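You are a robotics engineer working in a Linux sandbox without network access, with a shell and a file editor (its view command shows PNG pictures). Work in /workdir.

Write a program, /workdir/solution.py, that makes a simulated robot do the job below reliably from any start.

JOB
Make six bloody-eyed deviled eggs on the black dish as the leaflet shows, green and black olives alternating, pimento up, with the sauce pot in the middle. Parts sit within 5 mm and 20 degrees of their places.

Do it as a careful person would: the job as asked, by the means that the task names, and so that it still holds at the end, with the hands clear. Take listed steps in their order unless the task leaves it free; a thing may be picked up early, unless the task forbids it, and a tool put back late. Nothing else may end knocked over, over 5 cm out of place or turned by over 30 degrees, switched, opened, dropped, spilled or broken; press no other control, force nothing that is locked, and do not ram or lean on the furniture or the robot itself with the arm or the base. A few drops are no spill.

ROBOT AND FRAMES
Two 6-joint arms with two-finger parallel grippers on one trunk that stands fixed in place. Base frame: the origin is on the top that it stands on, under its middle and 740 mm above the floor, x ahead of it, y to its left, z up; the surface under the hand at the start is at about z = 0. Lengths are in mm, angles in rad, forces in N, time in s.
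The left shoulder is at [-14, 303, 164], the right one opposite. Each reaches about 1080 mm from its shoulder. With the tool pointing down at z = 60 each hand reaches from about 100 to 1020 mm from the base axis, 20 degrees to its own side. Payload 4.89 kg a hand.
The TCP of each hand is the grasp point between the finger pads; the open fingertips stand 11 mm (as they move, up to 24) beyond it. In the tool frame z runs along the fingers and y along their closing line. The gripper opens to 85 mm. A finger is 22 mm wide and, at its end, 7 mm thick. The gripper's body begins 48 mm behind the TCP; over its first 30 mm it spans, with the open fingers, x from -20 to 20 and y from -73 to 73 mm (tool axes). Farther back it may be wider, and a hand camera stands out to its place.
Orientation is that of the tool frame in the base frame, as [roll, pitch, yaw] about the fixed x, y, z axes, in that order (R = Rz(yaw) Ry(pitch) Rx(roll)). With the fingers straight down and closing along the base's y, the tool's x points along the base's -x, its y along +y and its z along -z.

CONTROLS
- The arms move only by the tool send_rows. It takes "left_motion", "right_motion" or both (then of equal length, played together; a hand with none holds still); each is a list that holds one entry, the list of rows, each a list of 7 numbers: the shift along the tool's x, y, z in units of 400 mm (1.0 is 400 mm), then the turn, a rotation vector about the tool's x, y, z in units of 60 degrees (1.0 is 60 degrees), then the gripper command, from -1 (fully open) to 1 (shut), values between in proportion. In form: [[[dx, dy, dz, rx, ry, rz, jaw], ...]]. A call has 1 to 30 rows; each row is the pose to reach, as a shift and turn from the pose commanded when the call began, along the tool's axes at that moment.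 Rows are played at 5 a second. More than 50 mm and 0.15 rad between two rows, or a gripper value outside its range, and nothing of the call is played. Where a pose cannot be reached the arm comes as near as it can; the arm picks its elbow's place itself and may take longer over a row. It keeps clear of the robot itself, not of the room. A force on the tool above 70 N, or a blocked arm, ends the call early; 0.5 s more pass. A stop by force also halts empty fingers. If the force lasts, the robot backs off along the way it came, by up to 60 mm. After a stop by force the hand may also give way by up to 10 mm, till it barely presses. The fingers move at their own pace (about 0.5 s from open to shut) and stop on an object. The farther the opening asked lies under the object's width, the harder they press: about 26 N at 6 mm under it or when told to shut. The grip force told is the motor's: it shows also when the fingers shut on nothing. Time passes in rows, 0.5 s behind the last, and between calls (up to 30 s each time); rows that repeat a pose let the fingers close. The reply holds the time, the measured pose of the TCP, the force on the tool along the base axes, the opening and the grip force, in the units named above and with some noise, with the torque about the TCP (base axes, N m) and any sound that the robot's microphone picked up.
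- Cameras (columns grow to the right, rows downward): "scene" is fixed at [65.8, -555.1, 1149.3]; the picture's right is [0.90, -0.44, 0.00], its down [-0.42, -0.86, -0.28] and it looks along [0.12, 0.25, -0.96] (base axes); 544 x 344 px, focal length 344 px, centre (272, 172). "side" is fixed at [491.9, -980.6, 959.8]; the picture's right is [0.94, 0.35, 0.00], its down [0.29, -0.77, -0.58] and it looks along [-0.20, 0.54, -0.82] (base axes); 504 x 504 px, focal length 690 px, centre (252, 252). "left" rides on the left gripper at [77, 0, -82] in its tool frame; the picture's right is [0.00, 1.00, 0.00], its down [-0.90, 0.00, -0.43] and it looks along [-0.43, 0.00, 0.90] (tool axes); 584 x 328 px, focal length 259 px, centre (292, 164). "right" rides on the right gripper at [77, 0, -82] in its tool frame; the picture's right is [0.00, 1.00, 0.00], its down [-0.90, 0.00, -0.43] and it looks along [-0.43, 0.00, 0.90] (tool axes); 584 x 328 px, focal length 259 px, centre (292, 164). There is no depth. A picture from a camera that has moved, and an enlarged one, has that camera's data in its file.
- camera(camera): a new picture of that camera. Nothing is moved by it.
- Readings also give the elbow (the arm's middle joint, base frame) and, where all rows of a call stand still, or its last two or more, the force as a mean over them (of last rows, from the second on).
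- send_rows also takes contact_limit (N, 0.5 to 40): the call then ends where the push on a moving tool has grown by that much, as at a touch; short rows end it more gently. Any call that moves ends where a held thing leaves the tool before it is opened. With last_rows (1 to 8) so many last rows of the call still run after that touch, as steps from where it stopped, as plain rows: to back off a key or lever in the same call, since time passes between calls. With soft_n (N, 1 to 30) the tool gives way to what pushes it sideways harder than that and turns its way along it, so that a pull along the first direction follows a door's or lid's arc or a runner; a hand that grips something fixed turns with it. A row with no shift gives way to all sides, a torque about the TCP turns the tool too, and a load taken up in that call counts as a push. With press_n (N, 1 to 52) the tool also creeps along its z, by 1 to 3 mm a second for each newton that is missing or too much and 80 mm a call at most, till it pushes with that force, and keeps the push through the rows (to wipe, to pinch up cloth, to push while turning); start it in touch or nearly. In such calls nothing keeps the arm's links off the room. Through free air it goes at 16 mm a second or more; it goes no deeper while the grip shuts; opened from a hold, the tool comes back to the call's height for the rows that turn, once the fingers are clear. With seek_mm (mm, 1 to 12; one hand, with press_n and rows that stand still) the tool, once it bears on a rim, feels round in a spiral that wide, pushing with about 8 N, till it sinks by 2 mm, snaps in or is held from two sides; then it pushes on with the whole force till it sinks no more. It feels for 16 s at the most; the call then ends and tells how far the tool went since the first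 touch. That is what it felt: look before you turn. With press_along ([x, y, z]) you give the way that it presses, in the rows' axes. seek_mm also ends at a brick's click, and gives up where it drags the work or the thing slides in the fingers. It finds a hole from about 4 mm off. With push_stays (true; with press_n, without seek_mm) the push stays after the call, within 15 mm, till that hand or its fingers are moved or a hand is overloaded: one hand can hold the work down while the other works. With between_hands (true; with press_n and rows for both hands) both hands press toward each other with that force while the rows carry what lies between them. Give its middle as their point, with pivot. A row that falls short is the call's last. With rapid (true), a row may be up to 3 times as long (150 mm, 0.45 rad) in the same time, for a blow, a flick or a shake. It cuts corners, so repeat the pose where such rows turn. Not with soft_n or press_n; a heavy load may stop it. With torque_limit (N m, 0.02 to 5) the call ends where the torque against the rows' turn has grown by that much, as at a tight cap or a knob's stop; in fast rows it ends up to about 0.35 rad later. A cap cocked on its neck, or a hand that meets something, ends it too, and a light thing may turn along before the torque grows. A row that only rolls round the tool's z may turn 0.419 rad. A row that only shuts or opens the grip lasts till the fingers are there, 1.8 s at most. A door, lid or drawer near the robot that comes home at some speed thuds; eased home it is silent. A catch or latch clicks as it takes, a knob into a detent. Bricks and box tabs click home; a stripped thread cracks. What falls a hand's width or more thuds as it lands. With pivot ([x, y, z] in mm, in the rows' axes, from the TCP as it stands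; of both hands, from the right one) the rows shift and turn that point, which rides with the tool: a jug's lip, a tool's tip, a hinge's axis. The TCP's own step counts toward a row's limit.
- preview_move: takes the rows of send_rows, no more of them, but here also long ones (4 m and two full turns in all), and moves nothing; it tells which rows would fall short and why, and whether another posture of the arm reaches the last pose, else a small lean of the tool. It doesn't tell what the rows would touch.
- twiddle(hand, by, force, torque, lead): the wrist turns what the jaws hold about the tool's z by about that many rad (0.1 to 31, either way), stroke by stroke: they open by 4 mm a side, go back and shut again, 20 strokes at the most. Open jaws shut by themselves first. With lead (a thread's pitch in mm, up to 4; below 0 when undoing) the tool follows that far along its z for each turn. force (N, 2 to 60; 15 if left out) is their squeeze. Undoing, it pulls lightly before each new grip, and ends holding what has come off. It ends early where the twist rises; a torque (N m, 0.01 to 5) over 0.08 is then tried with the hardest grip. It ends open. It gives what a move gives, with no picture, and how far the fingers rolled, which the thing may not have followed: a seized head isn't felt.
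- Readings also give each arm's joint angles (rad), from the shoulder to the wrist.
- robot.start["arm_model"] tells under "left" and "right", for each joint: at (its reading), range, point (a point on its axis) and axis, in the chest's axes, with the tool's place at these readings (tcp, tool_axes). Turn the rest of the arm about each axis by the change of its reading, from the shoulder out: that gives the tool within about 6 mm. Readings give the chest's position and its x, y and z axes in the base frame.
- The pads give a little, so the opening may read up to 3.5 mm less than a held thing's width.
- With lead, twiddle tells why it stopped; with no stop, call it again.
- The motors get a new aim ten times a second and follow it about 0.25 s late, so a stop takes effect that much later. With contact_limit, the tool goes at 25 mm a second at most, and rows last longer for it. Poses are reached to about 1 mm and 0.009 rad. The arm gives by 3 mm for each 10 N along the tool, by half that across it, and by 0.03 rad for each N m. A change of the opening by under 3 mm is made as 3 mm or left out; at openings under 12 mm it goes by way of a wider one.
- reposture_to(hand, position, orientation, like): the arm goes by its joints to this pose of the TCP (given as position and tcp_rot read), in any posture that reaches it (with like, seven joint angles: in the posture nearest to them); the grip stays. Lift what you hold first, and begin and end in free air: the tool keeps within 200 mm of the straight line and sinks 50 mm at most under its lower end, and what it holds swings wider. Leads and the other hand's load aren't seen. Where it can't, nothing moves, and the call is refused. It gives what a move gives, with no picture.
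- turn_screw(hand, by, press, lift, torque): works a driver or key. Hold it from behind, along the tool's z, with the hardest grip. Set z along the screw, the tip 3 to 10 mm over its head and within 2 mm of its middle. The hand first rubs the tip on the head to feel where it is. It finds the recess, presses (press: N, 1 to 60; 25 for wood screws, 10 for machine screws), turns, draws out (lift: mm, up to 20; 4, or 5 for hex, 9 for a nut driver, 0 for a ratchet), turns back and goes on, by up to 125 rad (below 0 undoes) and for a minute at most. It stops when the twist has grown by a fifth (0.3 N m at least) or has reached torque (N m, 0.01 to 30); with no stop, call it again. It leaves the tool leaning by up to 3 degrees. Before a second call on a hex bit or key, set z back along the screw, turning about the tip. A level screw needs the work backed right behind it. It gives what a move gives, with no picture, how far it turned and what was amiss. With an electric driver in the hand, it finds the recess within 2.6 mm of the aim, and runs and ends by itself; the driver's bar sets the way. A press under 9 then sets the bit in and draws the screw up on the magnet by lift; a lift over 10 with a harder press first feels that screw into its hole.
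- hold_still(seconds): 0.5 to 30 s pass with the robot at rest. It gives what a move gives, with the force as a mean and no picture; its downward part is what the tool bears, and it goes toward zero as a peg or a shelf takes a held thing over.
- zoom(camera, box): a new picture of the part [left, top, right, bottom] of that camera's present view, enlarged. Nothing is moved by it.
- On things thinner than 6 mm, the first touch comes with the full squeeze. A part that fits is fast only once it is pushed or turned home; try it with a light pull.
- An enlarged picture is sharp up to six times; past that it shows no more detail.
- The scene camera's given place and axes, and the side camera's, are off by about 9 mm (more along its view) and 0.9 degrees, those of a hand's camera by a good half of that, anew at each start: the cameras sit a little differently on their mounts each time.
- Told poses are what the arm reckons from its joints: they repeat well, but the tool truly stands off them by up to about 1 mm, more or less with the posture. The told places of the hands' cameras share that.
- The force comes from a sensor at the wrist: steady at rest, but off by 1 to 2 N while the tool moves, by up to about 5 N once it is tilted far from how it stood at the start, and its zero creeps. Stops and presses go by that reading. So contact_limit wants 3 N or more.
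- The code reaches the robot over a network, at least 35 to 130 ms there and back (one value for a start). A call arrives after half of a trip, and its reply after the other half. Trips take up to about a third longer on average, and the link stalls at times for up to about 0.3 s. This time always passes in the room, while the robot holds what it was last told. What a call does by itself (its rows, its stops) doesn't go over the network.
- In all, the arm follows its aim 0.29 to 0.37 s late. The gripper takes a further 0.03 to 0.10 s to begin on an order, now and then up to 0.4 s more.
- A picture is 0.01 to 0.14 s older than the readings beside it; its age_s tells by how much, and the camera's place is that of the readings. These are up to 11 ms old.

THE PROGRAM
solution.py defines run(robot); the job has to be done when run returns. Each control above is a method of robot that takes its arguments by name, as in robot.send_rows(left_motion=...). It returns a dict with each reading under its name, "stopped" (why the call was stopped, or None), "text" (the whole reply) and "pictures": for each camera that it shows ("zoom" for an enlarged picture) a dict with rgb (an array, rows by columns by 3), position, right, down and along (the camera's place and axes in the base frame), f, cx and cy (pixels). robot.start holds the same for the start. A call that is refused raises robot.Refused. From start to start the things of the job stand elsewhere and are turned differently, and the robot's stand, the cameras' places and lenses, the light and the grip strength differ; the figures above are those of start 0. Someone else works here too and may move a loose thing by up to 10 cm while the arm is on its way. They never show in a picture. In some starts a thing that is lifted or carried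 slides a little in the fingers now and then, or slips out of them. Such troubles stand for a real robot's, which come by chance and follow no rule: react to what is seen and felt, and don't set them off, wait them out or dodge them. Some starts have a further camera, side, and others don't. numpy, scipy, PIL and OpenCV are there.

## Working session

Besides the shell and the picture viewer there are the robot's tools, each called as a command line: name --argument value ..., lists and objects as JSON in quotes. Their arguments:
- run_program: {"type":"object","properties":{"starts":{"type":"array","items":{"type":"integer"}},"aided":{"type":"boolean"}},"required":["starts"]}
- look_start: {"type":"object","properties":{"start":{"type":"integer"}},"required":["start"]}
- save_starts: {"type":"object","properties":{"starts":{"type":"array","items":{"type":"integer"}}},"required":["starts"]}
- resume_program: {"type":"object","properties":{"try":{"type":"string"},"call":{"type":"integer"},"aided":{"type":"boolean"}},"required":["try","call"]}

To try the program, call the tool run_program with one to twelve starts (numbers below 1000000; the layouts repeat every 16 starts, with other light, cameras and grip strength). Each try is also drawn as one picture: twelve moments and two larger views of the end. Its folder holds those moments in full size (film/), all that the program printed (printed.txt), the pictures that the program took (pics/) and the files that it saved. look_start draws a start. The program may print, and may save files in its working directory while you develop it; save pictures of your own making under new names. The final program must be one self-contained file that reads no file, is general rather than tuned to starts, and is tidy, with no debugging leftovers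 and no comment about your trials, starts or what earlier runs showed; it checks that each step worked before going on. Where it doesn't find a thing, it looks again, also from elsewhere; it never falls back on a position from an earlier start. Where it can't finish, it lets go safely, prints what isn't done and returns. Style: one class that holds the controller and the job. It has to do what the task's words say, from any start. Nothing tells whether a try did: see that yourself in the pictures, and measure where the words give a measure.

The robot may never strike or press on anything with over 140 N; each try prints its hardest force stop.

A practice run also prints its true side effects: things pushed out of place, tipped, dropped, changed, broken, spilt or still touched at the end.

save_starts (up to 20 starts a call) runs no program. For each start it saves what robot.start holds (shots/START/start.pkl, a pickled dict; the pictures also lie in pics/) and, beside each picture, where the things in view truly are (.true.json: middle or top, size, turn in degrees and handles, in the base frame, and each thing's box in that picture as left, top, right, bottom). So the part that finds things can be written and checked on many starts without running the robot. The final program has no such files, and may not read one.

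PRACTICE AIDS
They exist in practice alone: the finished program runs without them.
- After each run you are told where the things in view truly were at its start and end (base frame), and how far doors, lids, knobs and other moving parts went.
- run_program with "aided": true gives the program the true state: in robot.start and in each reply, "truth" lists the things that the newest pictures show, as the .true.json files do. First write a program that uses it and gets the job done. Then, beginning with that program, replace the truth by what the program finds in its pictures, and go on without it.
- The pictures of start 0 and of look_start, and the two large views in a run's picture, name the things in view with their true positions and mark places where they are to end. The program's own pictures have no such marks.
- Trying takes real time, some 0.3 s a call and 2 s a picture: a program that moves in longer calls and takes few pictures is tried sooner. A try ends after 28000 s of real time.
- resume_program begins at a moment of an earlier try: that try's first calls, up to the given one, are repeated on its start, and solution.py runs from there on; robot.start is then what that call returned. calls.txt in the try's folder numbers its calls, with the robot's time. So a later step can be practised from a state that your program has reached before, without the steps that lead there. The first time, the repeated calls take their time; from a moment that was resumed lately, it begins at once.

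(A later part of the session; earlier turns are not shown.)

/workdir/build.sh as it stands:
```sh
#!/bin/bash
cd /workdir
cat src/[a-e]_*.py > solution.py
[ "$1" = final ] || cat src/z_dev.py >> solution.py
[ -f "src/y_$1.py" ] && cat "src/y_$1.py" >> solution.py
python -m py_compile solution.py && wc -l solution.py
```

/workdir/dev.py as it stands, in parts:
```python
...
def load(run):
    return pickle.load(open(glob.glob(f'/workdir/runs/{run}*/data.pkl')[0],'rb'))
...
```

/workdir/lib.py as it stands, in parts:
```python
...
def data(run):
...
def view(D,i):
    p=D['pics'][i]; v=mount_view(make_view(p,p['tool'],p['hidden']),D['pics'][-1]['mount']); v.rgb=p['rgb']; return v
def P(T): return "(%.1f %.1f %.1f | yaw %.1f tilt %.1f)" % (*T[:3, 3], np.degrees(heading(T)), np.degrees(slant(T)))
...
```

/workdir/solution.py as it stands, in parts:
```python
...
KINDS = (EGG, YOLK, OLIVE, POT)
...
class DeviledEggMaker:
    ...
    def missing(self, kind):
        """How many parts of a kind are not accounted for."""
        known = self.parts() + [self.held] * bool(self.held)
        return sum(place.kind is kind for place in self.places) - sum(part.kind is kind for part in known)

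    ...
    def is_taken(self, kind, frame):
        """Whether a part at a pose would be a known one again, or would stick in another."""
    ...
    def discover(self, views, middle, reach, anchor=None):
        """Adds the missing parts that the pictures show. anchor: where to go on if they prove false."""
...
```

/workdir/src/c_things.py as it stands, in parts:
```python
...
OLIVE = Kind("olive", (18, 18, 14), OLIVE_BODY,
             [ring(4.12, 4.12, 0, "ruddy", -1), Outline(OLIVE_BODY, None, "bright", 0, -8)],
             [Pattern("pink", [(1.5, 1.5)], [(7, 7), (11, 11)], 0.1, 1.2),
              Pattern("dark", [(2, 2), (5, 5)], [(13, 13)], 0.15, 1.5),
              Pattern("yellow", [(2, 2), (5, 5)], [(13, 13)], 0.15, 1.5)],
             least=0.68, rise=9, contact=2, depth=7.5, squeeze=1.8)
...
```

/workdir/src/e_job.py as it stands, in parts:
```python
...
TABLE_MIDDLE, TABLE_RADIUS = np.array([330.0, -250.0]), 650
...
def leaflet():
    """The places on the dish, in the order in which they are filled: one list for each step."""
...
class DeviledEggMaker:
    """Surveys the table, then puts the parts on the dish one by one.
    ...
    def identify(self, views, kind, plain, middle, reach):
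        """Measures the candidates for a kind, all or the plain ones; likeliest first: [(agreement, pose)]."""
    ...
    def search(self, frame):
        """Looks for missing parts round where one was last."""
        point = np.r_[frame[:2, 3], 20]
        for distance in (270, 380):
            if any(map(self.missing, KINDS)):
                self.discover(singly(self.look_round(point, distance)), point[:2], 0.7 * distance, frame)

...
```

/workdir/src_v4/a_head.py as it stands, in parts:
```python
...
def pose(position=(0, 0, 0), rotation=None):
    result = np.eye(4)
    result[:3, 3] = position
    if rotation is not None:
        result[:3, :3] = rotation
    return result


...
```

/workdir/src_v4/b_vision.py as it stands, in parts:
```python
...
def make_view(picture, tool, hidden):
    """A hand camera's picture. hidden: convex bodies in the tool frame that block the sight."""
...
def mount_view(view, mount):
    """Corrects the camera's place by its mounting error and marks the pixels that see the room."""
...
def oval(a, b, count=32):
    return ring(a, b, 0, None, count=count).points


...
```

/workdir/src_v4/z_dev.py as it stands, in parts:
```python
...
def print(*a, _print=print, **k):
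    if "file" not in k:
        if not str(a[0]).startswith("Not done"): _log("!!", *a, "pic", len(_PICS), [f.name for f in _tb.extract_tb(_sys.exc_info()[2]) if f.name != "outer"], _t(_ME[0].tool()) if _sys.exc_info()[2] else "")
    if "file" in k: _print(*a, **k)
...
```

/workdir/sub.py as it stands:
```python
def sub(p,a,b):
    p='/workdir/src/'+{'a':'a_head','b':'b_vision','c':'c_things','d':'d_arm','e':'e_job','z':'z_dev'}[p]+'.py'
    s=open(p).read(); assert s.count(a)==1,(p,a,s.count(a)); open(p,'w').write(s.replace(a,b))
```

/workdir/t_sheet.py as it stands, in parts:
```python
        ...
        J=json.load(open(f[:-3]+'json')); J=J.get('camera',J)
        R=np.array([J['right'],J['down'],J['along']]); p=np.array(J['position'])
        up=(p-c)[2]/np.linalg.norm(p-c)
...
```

View /workdir/view/a.png

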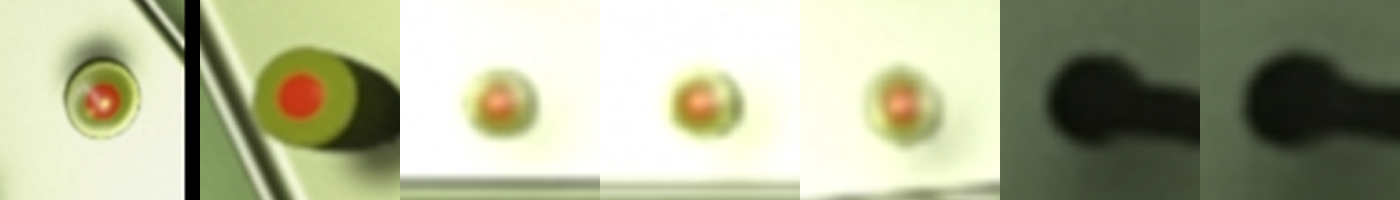

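```bash
cd /workdir && cat > t_x.py <<'EOF'
from lib import *
import json,re,glob
from PIL import Image
d='runs/033_start5020'
calls=[l.split() for l in open(d+'/calls.txt')]
shots=[c for c in calls if c[3] in('camera','zoom')]
files=sorted([f for f in glob.glob(d+'/pics/*.png') if not f.split('/')[-1].startswith('000')],key=lambda f:int(re.search(r'pics/(\d+)',f)[1]))
print(len(shots),len(files))
ims=[]
for c,f in zip(shots,files):
    if int(c[0]) in (81,83,89,91,97,103):
        J=json.load(open(f[:-3]+'json')); im=np.array(Image.open(f).convert('RGB'))
        R=np.array([J['right'],J['down'],J['along']])
        for mid,col in (((380,-259,15),(255,0,0)),((337,-241,15),(0,255,255))):
            q=(oval(109,109,120)+mid-J['position'])@R.T
            for u in q[q[:,2]>10]: cv2.circle(im,(int(u[0]/u[2]*J['f']+J['cx']),int(u[1]/u[2]*J['f']+J['cy'])),2,col,-1)
        im=cv2.resize(im,(480,270)); cv2.putText(im,f'call {c[0]} {c[1]}s',(5,20),0,0.6,(255,255,255),2); ims.append(im)
Image.fromarray(np.vstack([np.hstack(ims[:3]),np.hstack(ims[3:6])])).save('view/a.png')
EOF
python t_x.py; cat runs/0{26,28,29,30,31}_*/log.txt | grep "examine olive" | sed -E 's/.*\) ([01]\.[0-9]+).*/\1/' | sort -n | head -12 | tr '\n' ' '
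```

```text
293 293
0.80 0.81 0.81 0.81 0.82 0.83 0.83 0.84 0.85 0.85 0.85 0.85 
```

View /workdir/view/a.png

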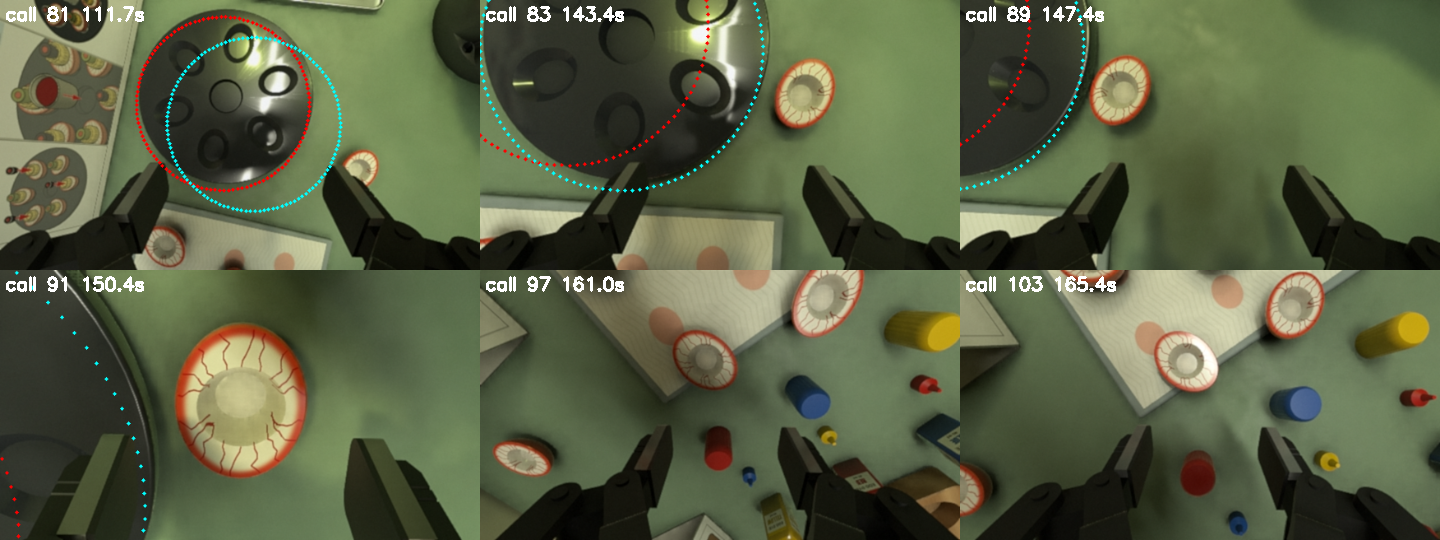

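```bash
cd /workdir && cat > t_x.py <<'EOF'
from lib import *
import glob,os
from multiprocessing import Pool
def one(d):
    run=d.split('/')[1]
    f=open(d+'/pics.pkl','rb'); pics=[]
    while 1:
        p=pickle.load(f)
        if p['by'][-1] not in('survey','calibrate'):
            if len(pics)>20: break
            continue
        pics.append(p)
    pics.append(p); D=dict(pics=pics)
    vs=[view(D,i) for i in range(len(pics)-1)]
    J=DeviledEggMaker.__new__(DeviledEggMaker)
    J.cloud=np.zeros((0,3)); J.dish=pickle.load(open(d+'/data.pkl','rb'))['dish']; J.wall=690; J.steps=leaflet(); J.places=[p for s in J.steps for p in s]; J.loose=[]; J.mirages=[]; J.held=None
    r=J.identify(vs,OLIVE,True,TABLE_MIDDLE,TABLE_RADIUS)
    mid=np.median([f[:2,3] for a,f in r[:6]],axis=0)
    ok=[np.linalg.norm(f[:2,3]-mid)<85 for a,f in r]
    return run,sum(ok[:6]),min(a for a,f in r[:6]),max([a for a,f in r[6:]] or [0])
with Pool(2) as p: R=p.map(one,sorted(glob.glob('runs/02[689]_*')+glob.glob('runs/03[014]_*')))
print(len(R),'top six all true:',sum(r[1]==6 for r in R))
print('worst true',np.sort([r[2] for r in R])[:14]); print('best false',np.sort([r[3] for r in R])[::-1][:14])
EOF
time OMP_NUM_THREADS=1 python t_x.py
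```

```text
41 top six all true: 41
worst true [0.66 0.81 0.85 0.85 0.85 0.86 0.87 0.87 0.88 0.88 0.89 0.89 0.89 0.9 ]
best false [0.55 0.55 0.53 0.53 0.52 0.51 0.51 0.5  0.5  0.5  0.5  0.49 0.48 0.48]
real	3m3.958s
user	5m25.790s
sys	0m5.216s
```

```bash
cd /workdir && cat > ed1.py <<'EOF'
from sub import sub
sub('e', '''MOST_SETBACKS, MOST_SURVEYS = 24, 6
''', '''FAIR_AGREEMENT = 0.58
MOST_SETBACKS, MOST_SURVEYS = 24, 6
''')
sub('e', "if agreed < max(part.kind.least, 0.58):", "if agreed < max(part.kind.least, FAIR_AGREEMENT):")
sub('e', '''            for agreed, frame in self.identify(views, kind, plain, middle, reach):
                if agreed > kind.least and self.missing(kind) and not self.is_taken(kind, frame):
''', '''            least = min(kind.least, FAIR_AGREEMENT) if plain else kind.least
            for agreed, frame in self.identify(views, kind, plain, middle, reach):
                if agreed > least and self.missing(kind) and not self.is_taken(kind, frame):
''')
sub('e', '''                ranked.append((agreed + 0.7 * plain * level, agreed, frame))
''', '''                bonus = 0.7 * level if plain else -np.linalg.norm(frame[:2, 3] - middle) / 2500
                ranked.append((agreed + bonus, agreed, frame))
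''')
EOF
PYTHONPATH=. python ed1.py && ./build.sh final && python lint.py && cp solution.py final_v2.py && md5sum solution.py && cat > t_x.py <<'EOF'
from lib import *
D=data('034_start5020'); vs=[view(D,i) for i,p in enumerate(D['pics']) if p['time']<105 and p['by'][-1] in('survey','calibrate')]
J=DeviledEggMaker.__new__(DeviledEggMaker)
J.cloud=np.zeros((0,3)); J.dish=D['dish']; J.wall=690; J.steps=leaflet(); J.places=[p for s in J.steps for p in s]; J.loose=[]; J.mirages=[]; J.held=None
J.discover(vs,TABLE_MIDDLE,TABLE_RADIUS)
print([J.missing(k) for k in KINDS],[(p.colour,P(p.pose)) for p in J.loose if p.kind is OLIVE])
print([(round(a,2),P(f)) for a,f in (J.loose.clear() or J.identify(vs,OLIVE,False,TABLE_MIDDLE,TABLE_RADIUS))[4:7]])
EOF
python t_x.py
```

```text
1541 solution.py
undefined set()
db3b6e6387668aacd6493aa3761bb91a  solution.py
[0, 0, 0, 0] [('black', '(348.5 -491.3 18.4 | yaw -0.0 tilt 0.0)'), ('green', '(343.1 -435.6 17.7 | yaw 0.0 tilt 0.0)'), ('black', '(354.3 -547.1 17.3 | yaw -0.0 tilt 0.0)'), ('black', '(389.6 -430.4 17.3 | yaw -0.0 tilt 0.0)'), ('green', '(400.6 -542.0 16.1 | yaw -0.0 tilt 0.0)'), ('green', '(394.9 -486.0 17.2 | yaw 0.0 tilt 0.0)')]
[(np.float64(0.77), '(394.9 -485.9 17.1 | yaw -7.9 tilt 26.2)'), (np.float64(0.88), '(473.1 355.9 0.9 | yaw 180.0 tilt 180.0)'), (np.float64(0.63), '(353.4 183.7 3.5 | yaw -1.3 tilt 75.9)')]
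```

run_program --starts '[7008,7009,7010,7011,7012,7013,7014,7015]'

```text
start 7008: the program ran to its end; ended at 752 s after 548 calls; force stops 0; side effects: none; picture: runs/035_start7008/film.png
truly, at the start (base frame, mm): deviled egg dish middle [373.0, -308.0, 8.0], turned -91.0 degrees; dyed egg half middle [109.0, -264.0, 10.0], turned -135.0 degrees; yolk ball middle [215.0, -488.0, 15.0], turned -86.0 degrees; green olive middle [321.0, -487.0, 11.0], turned -86.0 degrees; dyed egg half middle [100.0, -88.0, 10.0], turned 77.0 degrees; yolk ball middle [219.0, -550.0, 15.0], turned -86.0 degrees; black olive middle [325.0, -543.0, 11.0], turned -86.0 degrees; dyed egg half middle [232.0, -134.0, 19.0], turned 114.0 degrees; yolk ball middle [223.0, -612.0, 15.0], turned -86.0 degrees; green olive middle [375.0, -596.0, 11.0], turned -86.0 degrees; dyed egg half middle [319.0, -127.0, 19.0], turned 124.0 degrees; yolk ball middle [273.0, -484.0, 15.0], turned -86.0 degrees; black olive middle [329.0, -599.0, 11.0], turned -86.0 degrees; dyed egg half middle [528.0, -71.0, 10.0], turned -88.0 degrees; yolk ball middle [277.0, -546.0, 15.0], turned -86.0 degrees; green olive middle [371.0, -540.0, 11.0], turned -86.0 degrees
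truly, at the end (base frame, mm): deviled egg dish middle [373.0, -308.0, 8.0], turned -91.0 degrees; dyed egg half middle [432.0, -275.0, 18.0], turned 28.0 degrees; yolk ball middle [314.0, -341.0, 31.0], turned -73.0 degrees; green olive middle [315.0, -272.0, 44.0], turned 4.0 degrees; dyed egg half middle [314.0, -341.0, 18.0], turned -151.0 degrees; yolk ball middle [316.0, -273.0, 30.0], turned -27.0 degrees; black olive middle [314.0, -341.0, 44.0], turned 2.0 degrees; dyed egg half middle [316.0, -273.0, 18.0], turned -31.0 degrees; yolk ball middle [432.0, -343.0, 30.0], turned -28.0 degrees; green olive middle [432.0, -275.0, 44.0], turned -44.0 degrees; dyed egg half middle [371.0, -377.0, 18.0], turned 89.0 degrees; yolk ball middle [371.0, -377.0, 31.0], turned 167.0 degrees; black olive middle [432.0, -343.0, 44.0], turned -41.0 degrees; dyed egg half middle [432.0, -343.0, 18.0], turned 148.0 degrees; yolk ball middle [374.0, -239.0, 30.0], turned -12.0 degrees; green olive middle [372.0, -377.0, 44.0], turned -105.0 degrees

start 7009: the program ran to its end; ended at 762 s after 548 calls; force stops 0; side effects: none; picture: runs/035_start7009/film.png
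truly, at the start (base frame, mm): deviled egg dish middle [362.0, -116.0, 8.0], turned -95.0 degrees; dyed egg half middle [322.0, 109.0, 19.0], turned 46.0 degrees; yolk ball middle [192.0, -294.0, 15.0], turned -87.0 degrees; green olive middle [298.0, -294.0, 11.0], turned -87.0 degrees; dyed egg half middle [177.0, -202.0, 10.0], turned -31.0 degrees; yolk ball middle [195.0, -356.0, 15.0], turned -87.0 degrees; black olive middle [301.0, -350.0, 11.0], turned -87.0 degrees; dyed egg half middle [606.0, 139.0, 10.0], turned -36.0 degrees; yolk ball middle [199.0, -417.0, 15.0], turned -87.0 degrees; green olive middle [350.0, -403.0, 11.0], turned -87.0 degrees; dyed egg half middle [157.0, -43.0, 10.0], turned -10.0 degrees; yolk ball middle [250.0, -290.0, 15.0], turned -87.0 degrees; black olive middle [304.0, -406.0, 11.0], turned -87.0 degrees; dyed egg half middle [451.0, 105.0, 19.0], turned 78.0 degrees; yolk ball middle [253.0, -352.0, 15.0], turned -87.0 degrees; green olive middle [347.0, -347.0, 11.0], turned -87.0 degrees
truly, at the end (base frame, mm): deviled egg dish middle [362.0, -116.0, 8.0], turned -95.0 degrees; dyed egg half middle [356.0, -183.0, 18.0], turned -95.0 degrees; yolk ball middle [306.0, -76.0, 31.0], turned -107.0 degrees; green olive middle [355.0, -185.0, 44.0], turned -63.0 degrees; dyed egg half middle [368.0, -48.0, 18.0], turned -96.0 degrees; yolk ball middle [356.0, -183.0, 30.0], turned -76.0 degrees; black olive middle [419.0, -154.0, 44.0], turned -63.0 degrees; dyed egg half middle [423.0, -87.0, 18.0], turned 25.0 degrees; yolk ball middle [301.0, -144.0, 30.0], turned -34.0 degrees; green olive middle [307.0, -75.0, 44.0], turned -32.0 degrees; dyed egg half middle [418.0, -155.0, 18.0], turned 145.0 degrees;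 yolk ball middle [423.0, -87.0, 30.0], turned -62.0 degrees; black olive middle [301.0, -143.0, 44.0], turned -32.0 degrees; dyed egg half middle [300.0, -144.0, 18.0], turned 25.0 degrees; yolk ball middle [368.0, -48.0, 31.0], turned -49.0 degrees; green olive middle [422.0, -87.0, 44.0], turned -49.0 degrees
Setback: the sauce pot is not where it was

start 7010: the program ran to its end; ended at 796 s after 573 calls; force stops 0; side effects: none; picture: runs/035_start7010/film.png
truly, at the start (base frame, mm): deviled egg dish middle [286.0, -174.0, 8.0], turned -91.0 degrees; dyed egg half middle [229.0, 55.0, 19.0], turned 54.0 degrees; yolk ball middle [203.0, -343.0, 15.0], turned -88.0 degrees; green olive middle [309.0, -345.0, 11.0], turned -88.0 degrees; dyed egg half middle [394.0, 11.0, 19.0], turned 92.0 degrees; yolk ball middle [205.0, -405.0, 15.0], turned -88.0 degrees; black olive middle [311.0, -401.0, 11.0], turned -88.0 degrees; dyed egg half middle [325.0, 96.0, 19.0], turned 23.0 degrees; yolk ball middle [207.0, -467.0, 15.0], turned -88.0 degrees; green olive middle [359.0, -455.0, 11.0], turned -88.0 degrees; dyed egg half middle [56.0, -116.0, 10.0], turned -102.0 degrees; yolk ball middle [261.0, -341.0, 15.0], turned -88.0 degrees; black olive middle [313.0, -457.0, 11.0], turned -88.0 degrees; dyed egg half middle [111.0, -19.0, 10.0], turned 0.0 degrees; yolk ball middle [263.0, -402.0, 15.0], turned -88.0 degrees; green olive middle [357.0, -399.0, 11.0], turned -88.0 degrees
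truly, at the end (base frame, mm): deviled egg dish middle [286.0, -174.0, 8.0], turned -91.0 degrees; dyed egg half middle [345.0, -209.0, 18.0], turned -31.0 degrees; yolk ball middle [228.0, -139.0, 30.0], turned -58.0 degrees; green olive middle [228.0, -209.0, 44.0], turned -30.0 degrees; dyed egg half middle [286.0, -243.0, 18.0], turned 89.0 degrees; yolk ball middle [227.0, -208.0, 31.0], turned 76.0 degrees; black olive middle [286.0, -244.0, 44.0], turned -43.0 degrees; dyed egg half middle [228.0, -139.0, 18.0], turned -30.0 degrees; yolk ball middle [286.0, -243.0, 31.0], turned -73.0 degrees; green olive middle [287.0, -107.0, 44.0], turned -15.0 degrees; dyed egg half middle [227.0, -208.0, 18.0], turned -149.0 degrees; yolk ball middle [347.0, -140.0, 31.0], turned -15.0 degrees; black olive middle [228.0, -139.0, 44.0], turned -15.0 degrees; dyed egg half middle [347.0, -140.0, 18.0], turned -151.0 degrees; yolk ball middle [345.0, -209.0, 30.0], turned -179.0 degrees; green olive middle [345.0, -210.0, 44.0], turned -43.0 degrees

start 7011: the program ran to its end; ended at 756 s after 552 calls; force stops 0; side effects: none; picture: runs/035_start7011/film.png
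truly, at the start (base frame, mm): deviled egg dish middle [297.0, -159.0, 8.0], turned -90.0 degrees; dyed egg half middle [402.0, 114.0, 19.0], turned -27.0 degrees; yolk ball middle [188.0, -341.0, 15.0], turned -85.0 degrees; green olive middle [294.0, -337.0, 11.0], turned -85.0 degrees; dyed egg half middle [93.0, -205.0, 10.0], turned 154.0 degrees; yolk ball middle [194.0, -403.0, 15.0], turned -85.0 degrees; black olive middle [299.0, -393.0, 11.0], turned -85.0 degrees; dyed egg half middle [315.0, 141.0, 19.0], turned -106.0 degrees; yolk ball middle [199.0, -465.0, 15.0], turned -85.0 degrees; green olive middle [350.0, -444.0, 11.0], turned -85.0 degrees; dyed egg half middle [301.0, -10.0, 19.0], turned -4.0 degrees; yolk ball middle [245.0, -336.0, 15.0], turned -85.0 degrees; black olive middle [304.0, -449.0, 11.0], turned -85.0 degrees; dyed egg half middle [10.0, -105.0, 10.0], turned 170.0 degrees; yolk ball middle [251.0, -397.0, 15.0], turned -85.0 degrees; green olive middle [345.0, -389.0, 11.0], turned -85.0 degrees
truly, at the end (base frame, mm): deviled egg dish middle [297.0, -159.0, 8.0], turned -90.0 degrees; dyed egg half middle [357.0, -193.0, 18.0], turned -30.0 degrees; yolk ball middle [238.0, -125.0, 30.0], turned -39.0 degrees; green olive middle [237.0, -193.0, 44.0], turned -56.0 degrees; dyed egg half middle [356.0, -124.0, 18.0], turned -152.0 degrees; yolk ball middle [237.0, -193.0, 30.0], turned -36.0 degrees; black olive middle [298.0, -228.0, 44.0], turned -40.0 degrees; dyed egg half middle [237.0, -193.0, 18.0], turned -150.0 degrees; yolk ball middle [297.0, -227.0, 31.0], turned -40.0 degrees; green olive middle [298.0, -90.0, 44.0], turned -11.0 degrees; dyed egg half middle [297.0, -227.0, 18.0], turned 92.0 degrees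; yolk ball middle [356.0, -124.0, 30.0], turned -41.0 degrees; black olive middle [237.0, -126.0, 44.0], turned -10.0 degrees; dyed egg half middle [298.0, -91.0, 18.0], turned 90.0 degrees; yolk ball middle [357.0, -193.0, 30.0], turned -50.0 degrees; green olive middle [357.0, -192.0, 44.0], turned -25.0 degrees
Setback: the yolk slipped out

start 7012: the program ran to its end; ended at 810 s after 589 calls; force stops 0; side effects: none; picture: runs/035_start7012/film.png
truly, at the start (base frame, mm): deviled egg dish middle [341.0, -346.0, 8.0], turned -88.0 degrees; dyed egg half middle [92.0, -147.0, 10.0], turned -176.0 degrees; yolk ball middle [87.0, -544.0, 15.0], turned -89.0 degrees; green olive middle [193.0, -548.0, 11.0], turned -89.0 degrees; dyed egg half middle [74.0, -224.0, 10.0], turned -23.0 degrees; yolk ball middle [89.0, -606.0, 15.0], turned -89.0 degrees; black olive middle [195.0, -604.0, 11.0], turned -89.0 degrees; dyed egg half middle [122.0, -31.0, 10.0], turned -56.0 degrees; yolk ball middle [90.0, -668.0, 15.0], turned -89.0 degrees; green olive middle [242.0, -659.0, 11.0], turned -89.0 degrees; dyed egg half middle [411.0, -87.0, 19.0], turned -160.0 degrees; yolk ball middle [145.0, -543.0, 15.0], turned -89.0 degrees; black olive middle [196.0, -660.0, 11.0], turned -89.0 degrees; dyed egg half middle [302.0, -66.0, 19.0], turned 66.0 degrees; yolk ball middle [147.0, -605.0, 15.0], turned -89.0 degrees; green olive middle [241.0, -603.0, 11.0], turned -89.0 degrees
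truly, at the end (base frame, mm): deviled egg dish middle [341.0, -346.0, 8.0], turned -88.0 degrees; dyed egg half middle [345.0, -414.0, 18.0], turned 93.0 degrees; yolk ball middle [284.0, -383.0, 30.0], turned -4.0 degrees; green olive middle [284.0, -383.0, 44.0], turned -56.0 degrees; dyed egg half middle [402.0, -378.0, 18.0], turned 153.0 degrees; yolk ball middle [345.0, -414.0, 30.0], turned -57.0 degrees; black olive middle [345.0, -415.0, 44.0], turned -26.0 degrees; dyed egg half middle [400.0, -310.0, 18.0], turned 34.0 degrees; yolk ball middle [402.0, -378.0, 31.0], turned 18.0 degrees; green olive middle [402.0, -378.0, 44.0], turned -27.0 degrees; dyed egg half middle [282.0, -315.0, 18.0], turned 153.0 degrees; yolk ball middle [282.0, -315.0, 31.0], turned -11.0 degrees; black olive middle [400.0, -310.0, 44.0], turned 32.0 degrees; dyed egg half middle [339.0, -278.0, 18.0], turned 93.0 degrees; yolk ball middle [339.0, -278.0, 30.0], turned 3.0 degrees; green olive middle [338.0, -278.0, 44.0], turned -12.0 degrees
Setback: the egg half is not where it was

start 7013: the program ran to its end; ended at 782 s after 660 calls; force stops 0; side effects: none; picture: runs/035_start7013/film.png
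truly, at the start (base frame, mm): deviled egg dish middle [341.0, -159.0, 8.0], turned 180.0 degrees; dyed egg half middle [495.0, 149.0, 10.0], turned -152.0 degrees; yolk ball middle [185.0, -329.0, 15.0], turned -89.0 degrees; green olive middle [291.0, -333.0, 11.0], turned -89.0 degrees; dyed egg half middle [118.0, -27.0, 10.0], turned -64.0 degrees; yolk ball middle [186.0, -391.0, 15.0], turned -89.0 degrees; black olive middle [292.0, -389.0, 11.0], turned -89.0 degrees; dyed egg half middle [177.0, -204.0, 10.0], turned 7.0 degrees; yolk ball middle [187.0, -453.0, 15.0], turned -89.0 degrees; green olive middle [339.0, -444.0, 11.0], turned -89.0 degrees; dyed egg half middle [114.0, -121.0, 10.0], turned 26.0 degrees; yolk ball middle [243.0, -328.0, 15.0], turned -89.0 degrees; black olive middle [293.0, -445.0, 11.0], turned -89.0 degrees; dyed egg half middle [319.0, 145.0, 19.0], turned 33.0 degrees; yolk ball middle [244.0, -390.0, 15.0], turned -89.0 degrees; green olive middle [338.0, -388.0, 11.0], turned -89.0 degrees
truly, at the end (base frame, mm): deviled egg dish middle [341.0, -159.0, 8.0], turned 180.0 degrees; dyed egg half middle [308.0, -99.0, 18.0], turned -62.0 degrees; yolk ball middle [185.0, -329.0, 15.0], turned -89.0 degrees; green olive middle [291.0, -333.0, 11.0], turned -89.0 degrees; dyed egg half middle [408.0, -159.0, 18.0], turned 180.0 degrees; yolk ball middle [307.0, -218.0, 30.0], turned -59.0 degrees; black olive middle [292.0, -389.0, 11.0], turned -89.0 degrees; dyed egg half middle [375.0, -218.0, 18.0], turned -61.0 degrees; yolk ball middle [192.0, -469.0, 17.0], turned -112.0 degrees; green olive middle [339.0, -444.0, 11.0], turned -89.0 degrees; dyed egg half middle [273.0, -159.0, 18.0], turned 0.0 degrees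; yolk ball middle [243.0, -328.0, 15.0], turned -89.0 degrees; black olive middle [292.0, -415.0, 11.0], turned -92.0 degrees; dyed egg half middle [307.0, -218.0, 18.0], turned 60.0 degrees; yolk ball middle [244.0, -390.0, 15.0], turned -89.0 degrees; green olive middle [338.0, -388.0, 11.0], turned -89.0 degrees
Setback: the yolk slipped out
Setback: the yolk cannot be gripped
Setback: the yolk cannot be gripped
Setback: the yolk cannot be gripped
Setback: the yolk cannot be gripped
Setback: the yolk cannot be gripped
Setback: the yolk cannot be gripped
Setback: the yolk cannot be gripped
Setback: the yolk cannot be gripped
Setback: the yolk cannot be gripped
Setback: the yolk cannot be gripped
Setback: the yolk cannot be gripped
Setback: the yolk cannot be gripped
Setback: the yolk cannot be gripped
Setback: the yolk cannot be gripped
Setback: the yolk cannot be gripped
Setback: the yolk cannot be gripped
Setback: the yolk cannot be gripped
Setback: the yolk cannot be gripped
Setback: the yolk cannot be gripped
Setback: the yolk cannot be gripped
Setback: the yolk cannot be gripped
Setback: the yolk cannot be gripped
Setback: the yolk cannot be gripped
Not done: a place lacks its yolk
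Not done: a place lacks its yolk
Not done: a place lacks its yolk
Not done: a place lacks its yolk
Not done: a place lacks its yolk
Not done: a place lacks its green olive
Not done: a place lacks its green olive
Not done: a place lacks its green olive
Not done: a place lacks its black olive
Not done: a place lacks its black olive
Not done: a place lacks its black olive
Not done: a place lacks its sauce pot

start 7014: the program ran to its end; ended at 750 s after 530 calls; force stops 0; side effects: none; picture: runs/035_start7014/film.png
truly, at the start (base frame, mm): deviled egg dish middle [264.0, -367.0, 8.0], turned -92.0 degrees; dyed egg half middle [221.0, -56.0, 19.0], turned 18.0 degrees; yolk ball middle [189.0, -534.0, 15.0], turned -90.0 degrees; green olive middle [295.0, -540.0, 11.0], turned -90.0 degrees; dyed egg half middle [90.0, -153.0, 10.0], turned -144.0 degrees; yolk ball middle [189.0, -596.0, 15.0], turned -90.0 degrees; black olive middle [295.0, -596.0, 11.0], turned -90.0 degrees; dyed egg half middle [336.0, -50.0, 19.0], turned 13.0 degrees; yolk ball middle [189.0, -658.0, 15.0], turned -90.0 degrees; green olive middle [341.0, -652.0, 11.0], turned -90.0 degrees; dyed egg half middle [221.0, -154.0, 19.0], turned -83.0 degrees; yolk ball middle [247.0, -534.0, 15.0], turned -90.0 degrees; black olive middle [295.0, -652.0, 11.0], turned -90.0 degrees; dyed egg half middle [436.0, -80.0, 19.0], turned -36.0 degrees; yolk ball middle [247.0, -596.0, 15.0], turned -90.0 degrees; green olive middle [341.0, -596.0, 11.0], turned -90.0 degrees
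truly, at the end (base frame, mm): deviled egg dish middle [264.0, -367.0, 8.0], turned -92.0 degrees; dyed egg half middle [321.0, -403.0, 18.0], turned -32.0 degrees; yolk ball middle [204.0, -398.0, 31.0], turned -18.0 degrees; green olive middle [206.0, -330.0, 44.0], turned -62.0 degrees; dyed egg half middle [206.0, -330.0, 18.0], turned 148.0 degrees; yolk ball middle [206.0, -330.0, 30.0], turned -2.0 degrees; black olive middle [205.0, -398.0, 44.0], turned 12.0 degrees; dyed egg half middle [267.0, -299.0, 18.0], turned 88.0 degrees; yolk ball middle [321.0, -403.0, 30.0], turned -2.0 degrees; green olive middle [323.0, -334.0, 44.0], turned -18.0 degrees; dyed egg half middle [204.0, -398.0, 18.0], turned -152.0 degrees; yolk ball middle [261.0, -435.0, 30.0], turned -33.0 degrees; black olive middle [321.0, -402.0, 44.0], turned -47.0 degrees; dyed egg half middle [261.0, -435.0, 18.0], turned -93.0 degrees; yolk ball middle [267.0, -299.0, 30.0], turned -32.0 degrees; green olive middle [261.0, -435.0, 44.0], turned -78.0 degrees

start 7015: the program ran to its end; ended at 714 s after 550 calls; force stops 0; side effects: none; picture: runs/035_start7015/film.png
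truly, at the start (base frame, mm): deviled egg dish middle [339.0, -117.0, 8.0], turned -93.0 degrees; dyed egg half middle [373.0, 89.0, 19.0], turned -154.0 degrees; yolk ball middle [219.0, -293.0, 15.0], turned -87.0 degrees; green olive middle [326.0, -293.0, 11.0], turned -87.0 degrees; dyed egg half middle [157.0, -176.0, 10.0], turned 149.0 degrees; yolk ball middle [223.0, -355.0, 15.0], turned -87.0 degrees; black olive middle [328.0, -349.0, 11.0], turned -87.0 degrees; dyed egg half middle [441.0, 203.0, 12.0], turned 11.0 degrees; yolk ball middle [226.0, -417.0, 15.0], turned -87.0 degrees; green olive middle [377.0, -403.0, 11.0], turned -87.0 degrees; dyed egg half middle [135.0, 128.0, 10.0], turned 119.0 degrees; yolk ball middle [277.0, -290.0, 15.0], turned -87.0 degrees; black olive middle [331.0, -405.0, 11.0], turned -87.0 degrees; dyed egg half middle [279.0, 59.0, 19.0], turned 138.0 degrees; yolk ball middle [280.0, -352.0, 15.0], turned -87.0 degrees; green olive middle [374.0, -347.0, 11.0], turned -87.0 degrees
truly, at the end (base frame, mm): deviled egg dish middle [339.0, -117.0, 8.0], turned -93.0 degrees; dyed egg half middle [396.0, -155.0, 18.0], turned 147.0 degrees; yolk ball middle [282.0, -80.0, 31.0], turned -75.0 degrees; green olive middle [336.0, -185.0, 44.0], turned -46.0 degrees; dyed egg half middle [279.0, -148.0, 18.0], turned 27.0 degrees; yolk ball middle [336.0, -186.0, 30.0], turned 89.0 degrees; black olive middle [396.0, -155.0, 44.0], turned -60.0 degrees; dyed egg half middle [282.0, -80.0, 18.0], turned -33.0 degrees; yolk ball middle [279.0, -148.0, 31.0], turned -45.0 degrees; green olive middle [283.0, -80.0, 44.0], turned -30.0 degrees; dyed egg half middle [399.0, -86.0, 18.0], turned 27.0 degrees; yolk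 ball middle [399.0, -86.0, 30.0], turned -92.0 degrees; black olive middle [279.0, -147.0, 44.0], turned -30.0 degrees; dyed egg half middle [335.0, -186.0, 18.0], turned 86.0 degrees; yolk ball middle [342.0, -49.0, 31.0], turned -107.0 degrees; green olive middle [399.0, -85.0, 44.0], turned -47.0 degrees
Setback: the egg half is not where it was
```

```bash
cd /workdir && cat > ul.py <<'EOF'
"""pictures of an unaided run as views"""
from lib import *
import json,re,glob
from PIL import Image
def shots(run):
    d='/workdir/runs/'+run
    calls=[l.split() for l in open(d+'/calls.txt')]
    s=[c for c in calls if c[3] in('camera','zoom')]
    files=sorted([f for f in glob.glob(d+'/pics/*.png') if not f.split('/')[-1].startswith('000')],key=lambda f:int(re.search(r'pics/(\d+)',f)[1]))
    return [(int(c[0]),float(c[1]),c[3],f) for c,f in zip(s,files)]
def uview(f):
    J=json.load(open(f[:-3]+'json')); J['rgb']=np.array(Image.open(f).convert('RGB'))
    v=mount_view(make_view(J,pose(),[]),pose()); v.rgb=J['rgb']; return v
EOF
cat > t_x.py <<'EOF'
from ul import *
S=shots('035_start7013')
print(' '.join(f'{c}:{t:.0f}{k[0]}' for c,t,k,f in S if 340<t<450))
Z=[s for s in S if s[2]=='zoom'][-1]; i=S.index(Z)
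ims=[]
for c,t,k,f in [S[i-1],S[i],S[i+1],S[i+3],S[i+5],S[i+7]]:
    im=cv2.resize(uview(f).rgb,(500,281)); cv2.putText(im,f'call {c} {t}s',(5,20),0,0.6,(255,0,255),2); ims.append(im)
Image.fromarray(np.vstack([np.hstack(ims[:3]),np.hstack(ims[3:6])])).save('view/a.png')
EOF
python t_x.py
```

```text
224:344z 225:344c 231:352z 233:356c 235:357c 237:359c 239:360c 241:364z 247:373z 248:374c 254:381z 256:384c 258:385c 260:387c 262:389c 264:393z 271:403c 273:404c 275:406c 277:408c 279:411c 281:412c 283:416c 285:417c 288:423c 290:424c 292:426c 294:427c 296:430c 298:431c 300:434c 302:435c 305:440c 307:441c 309:443c 311:444c 313:447c 315:448c
```

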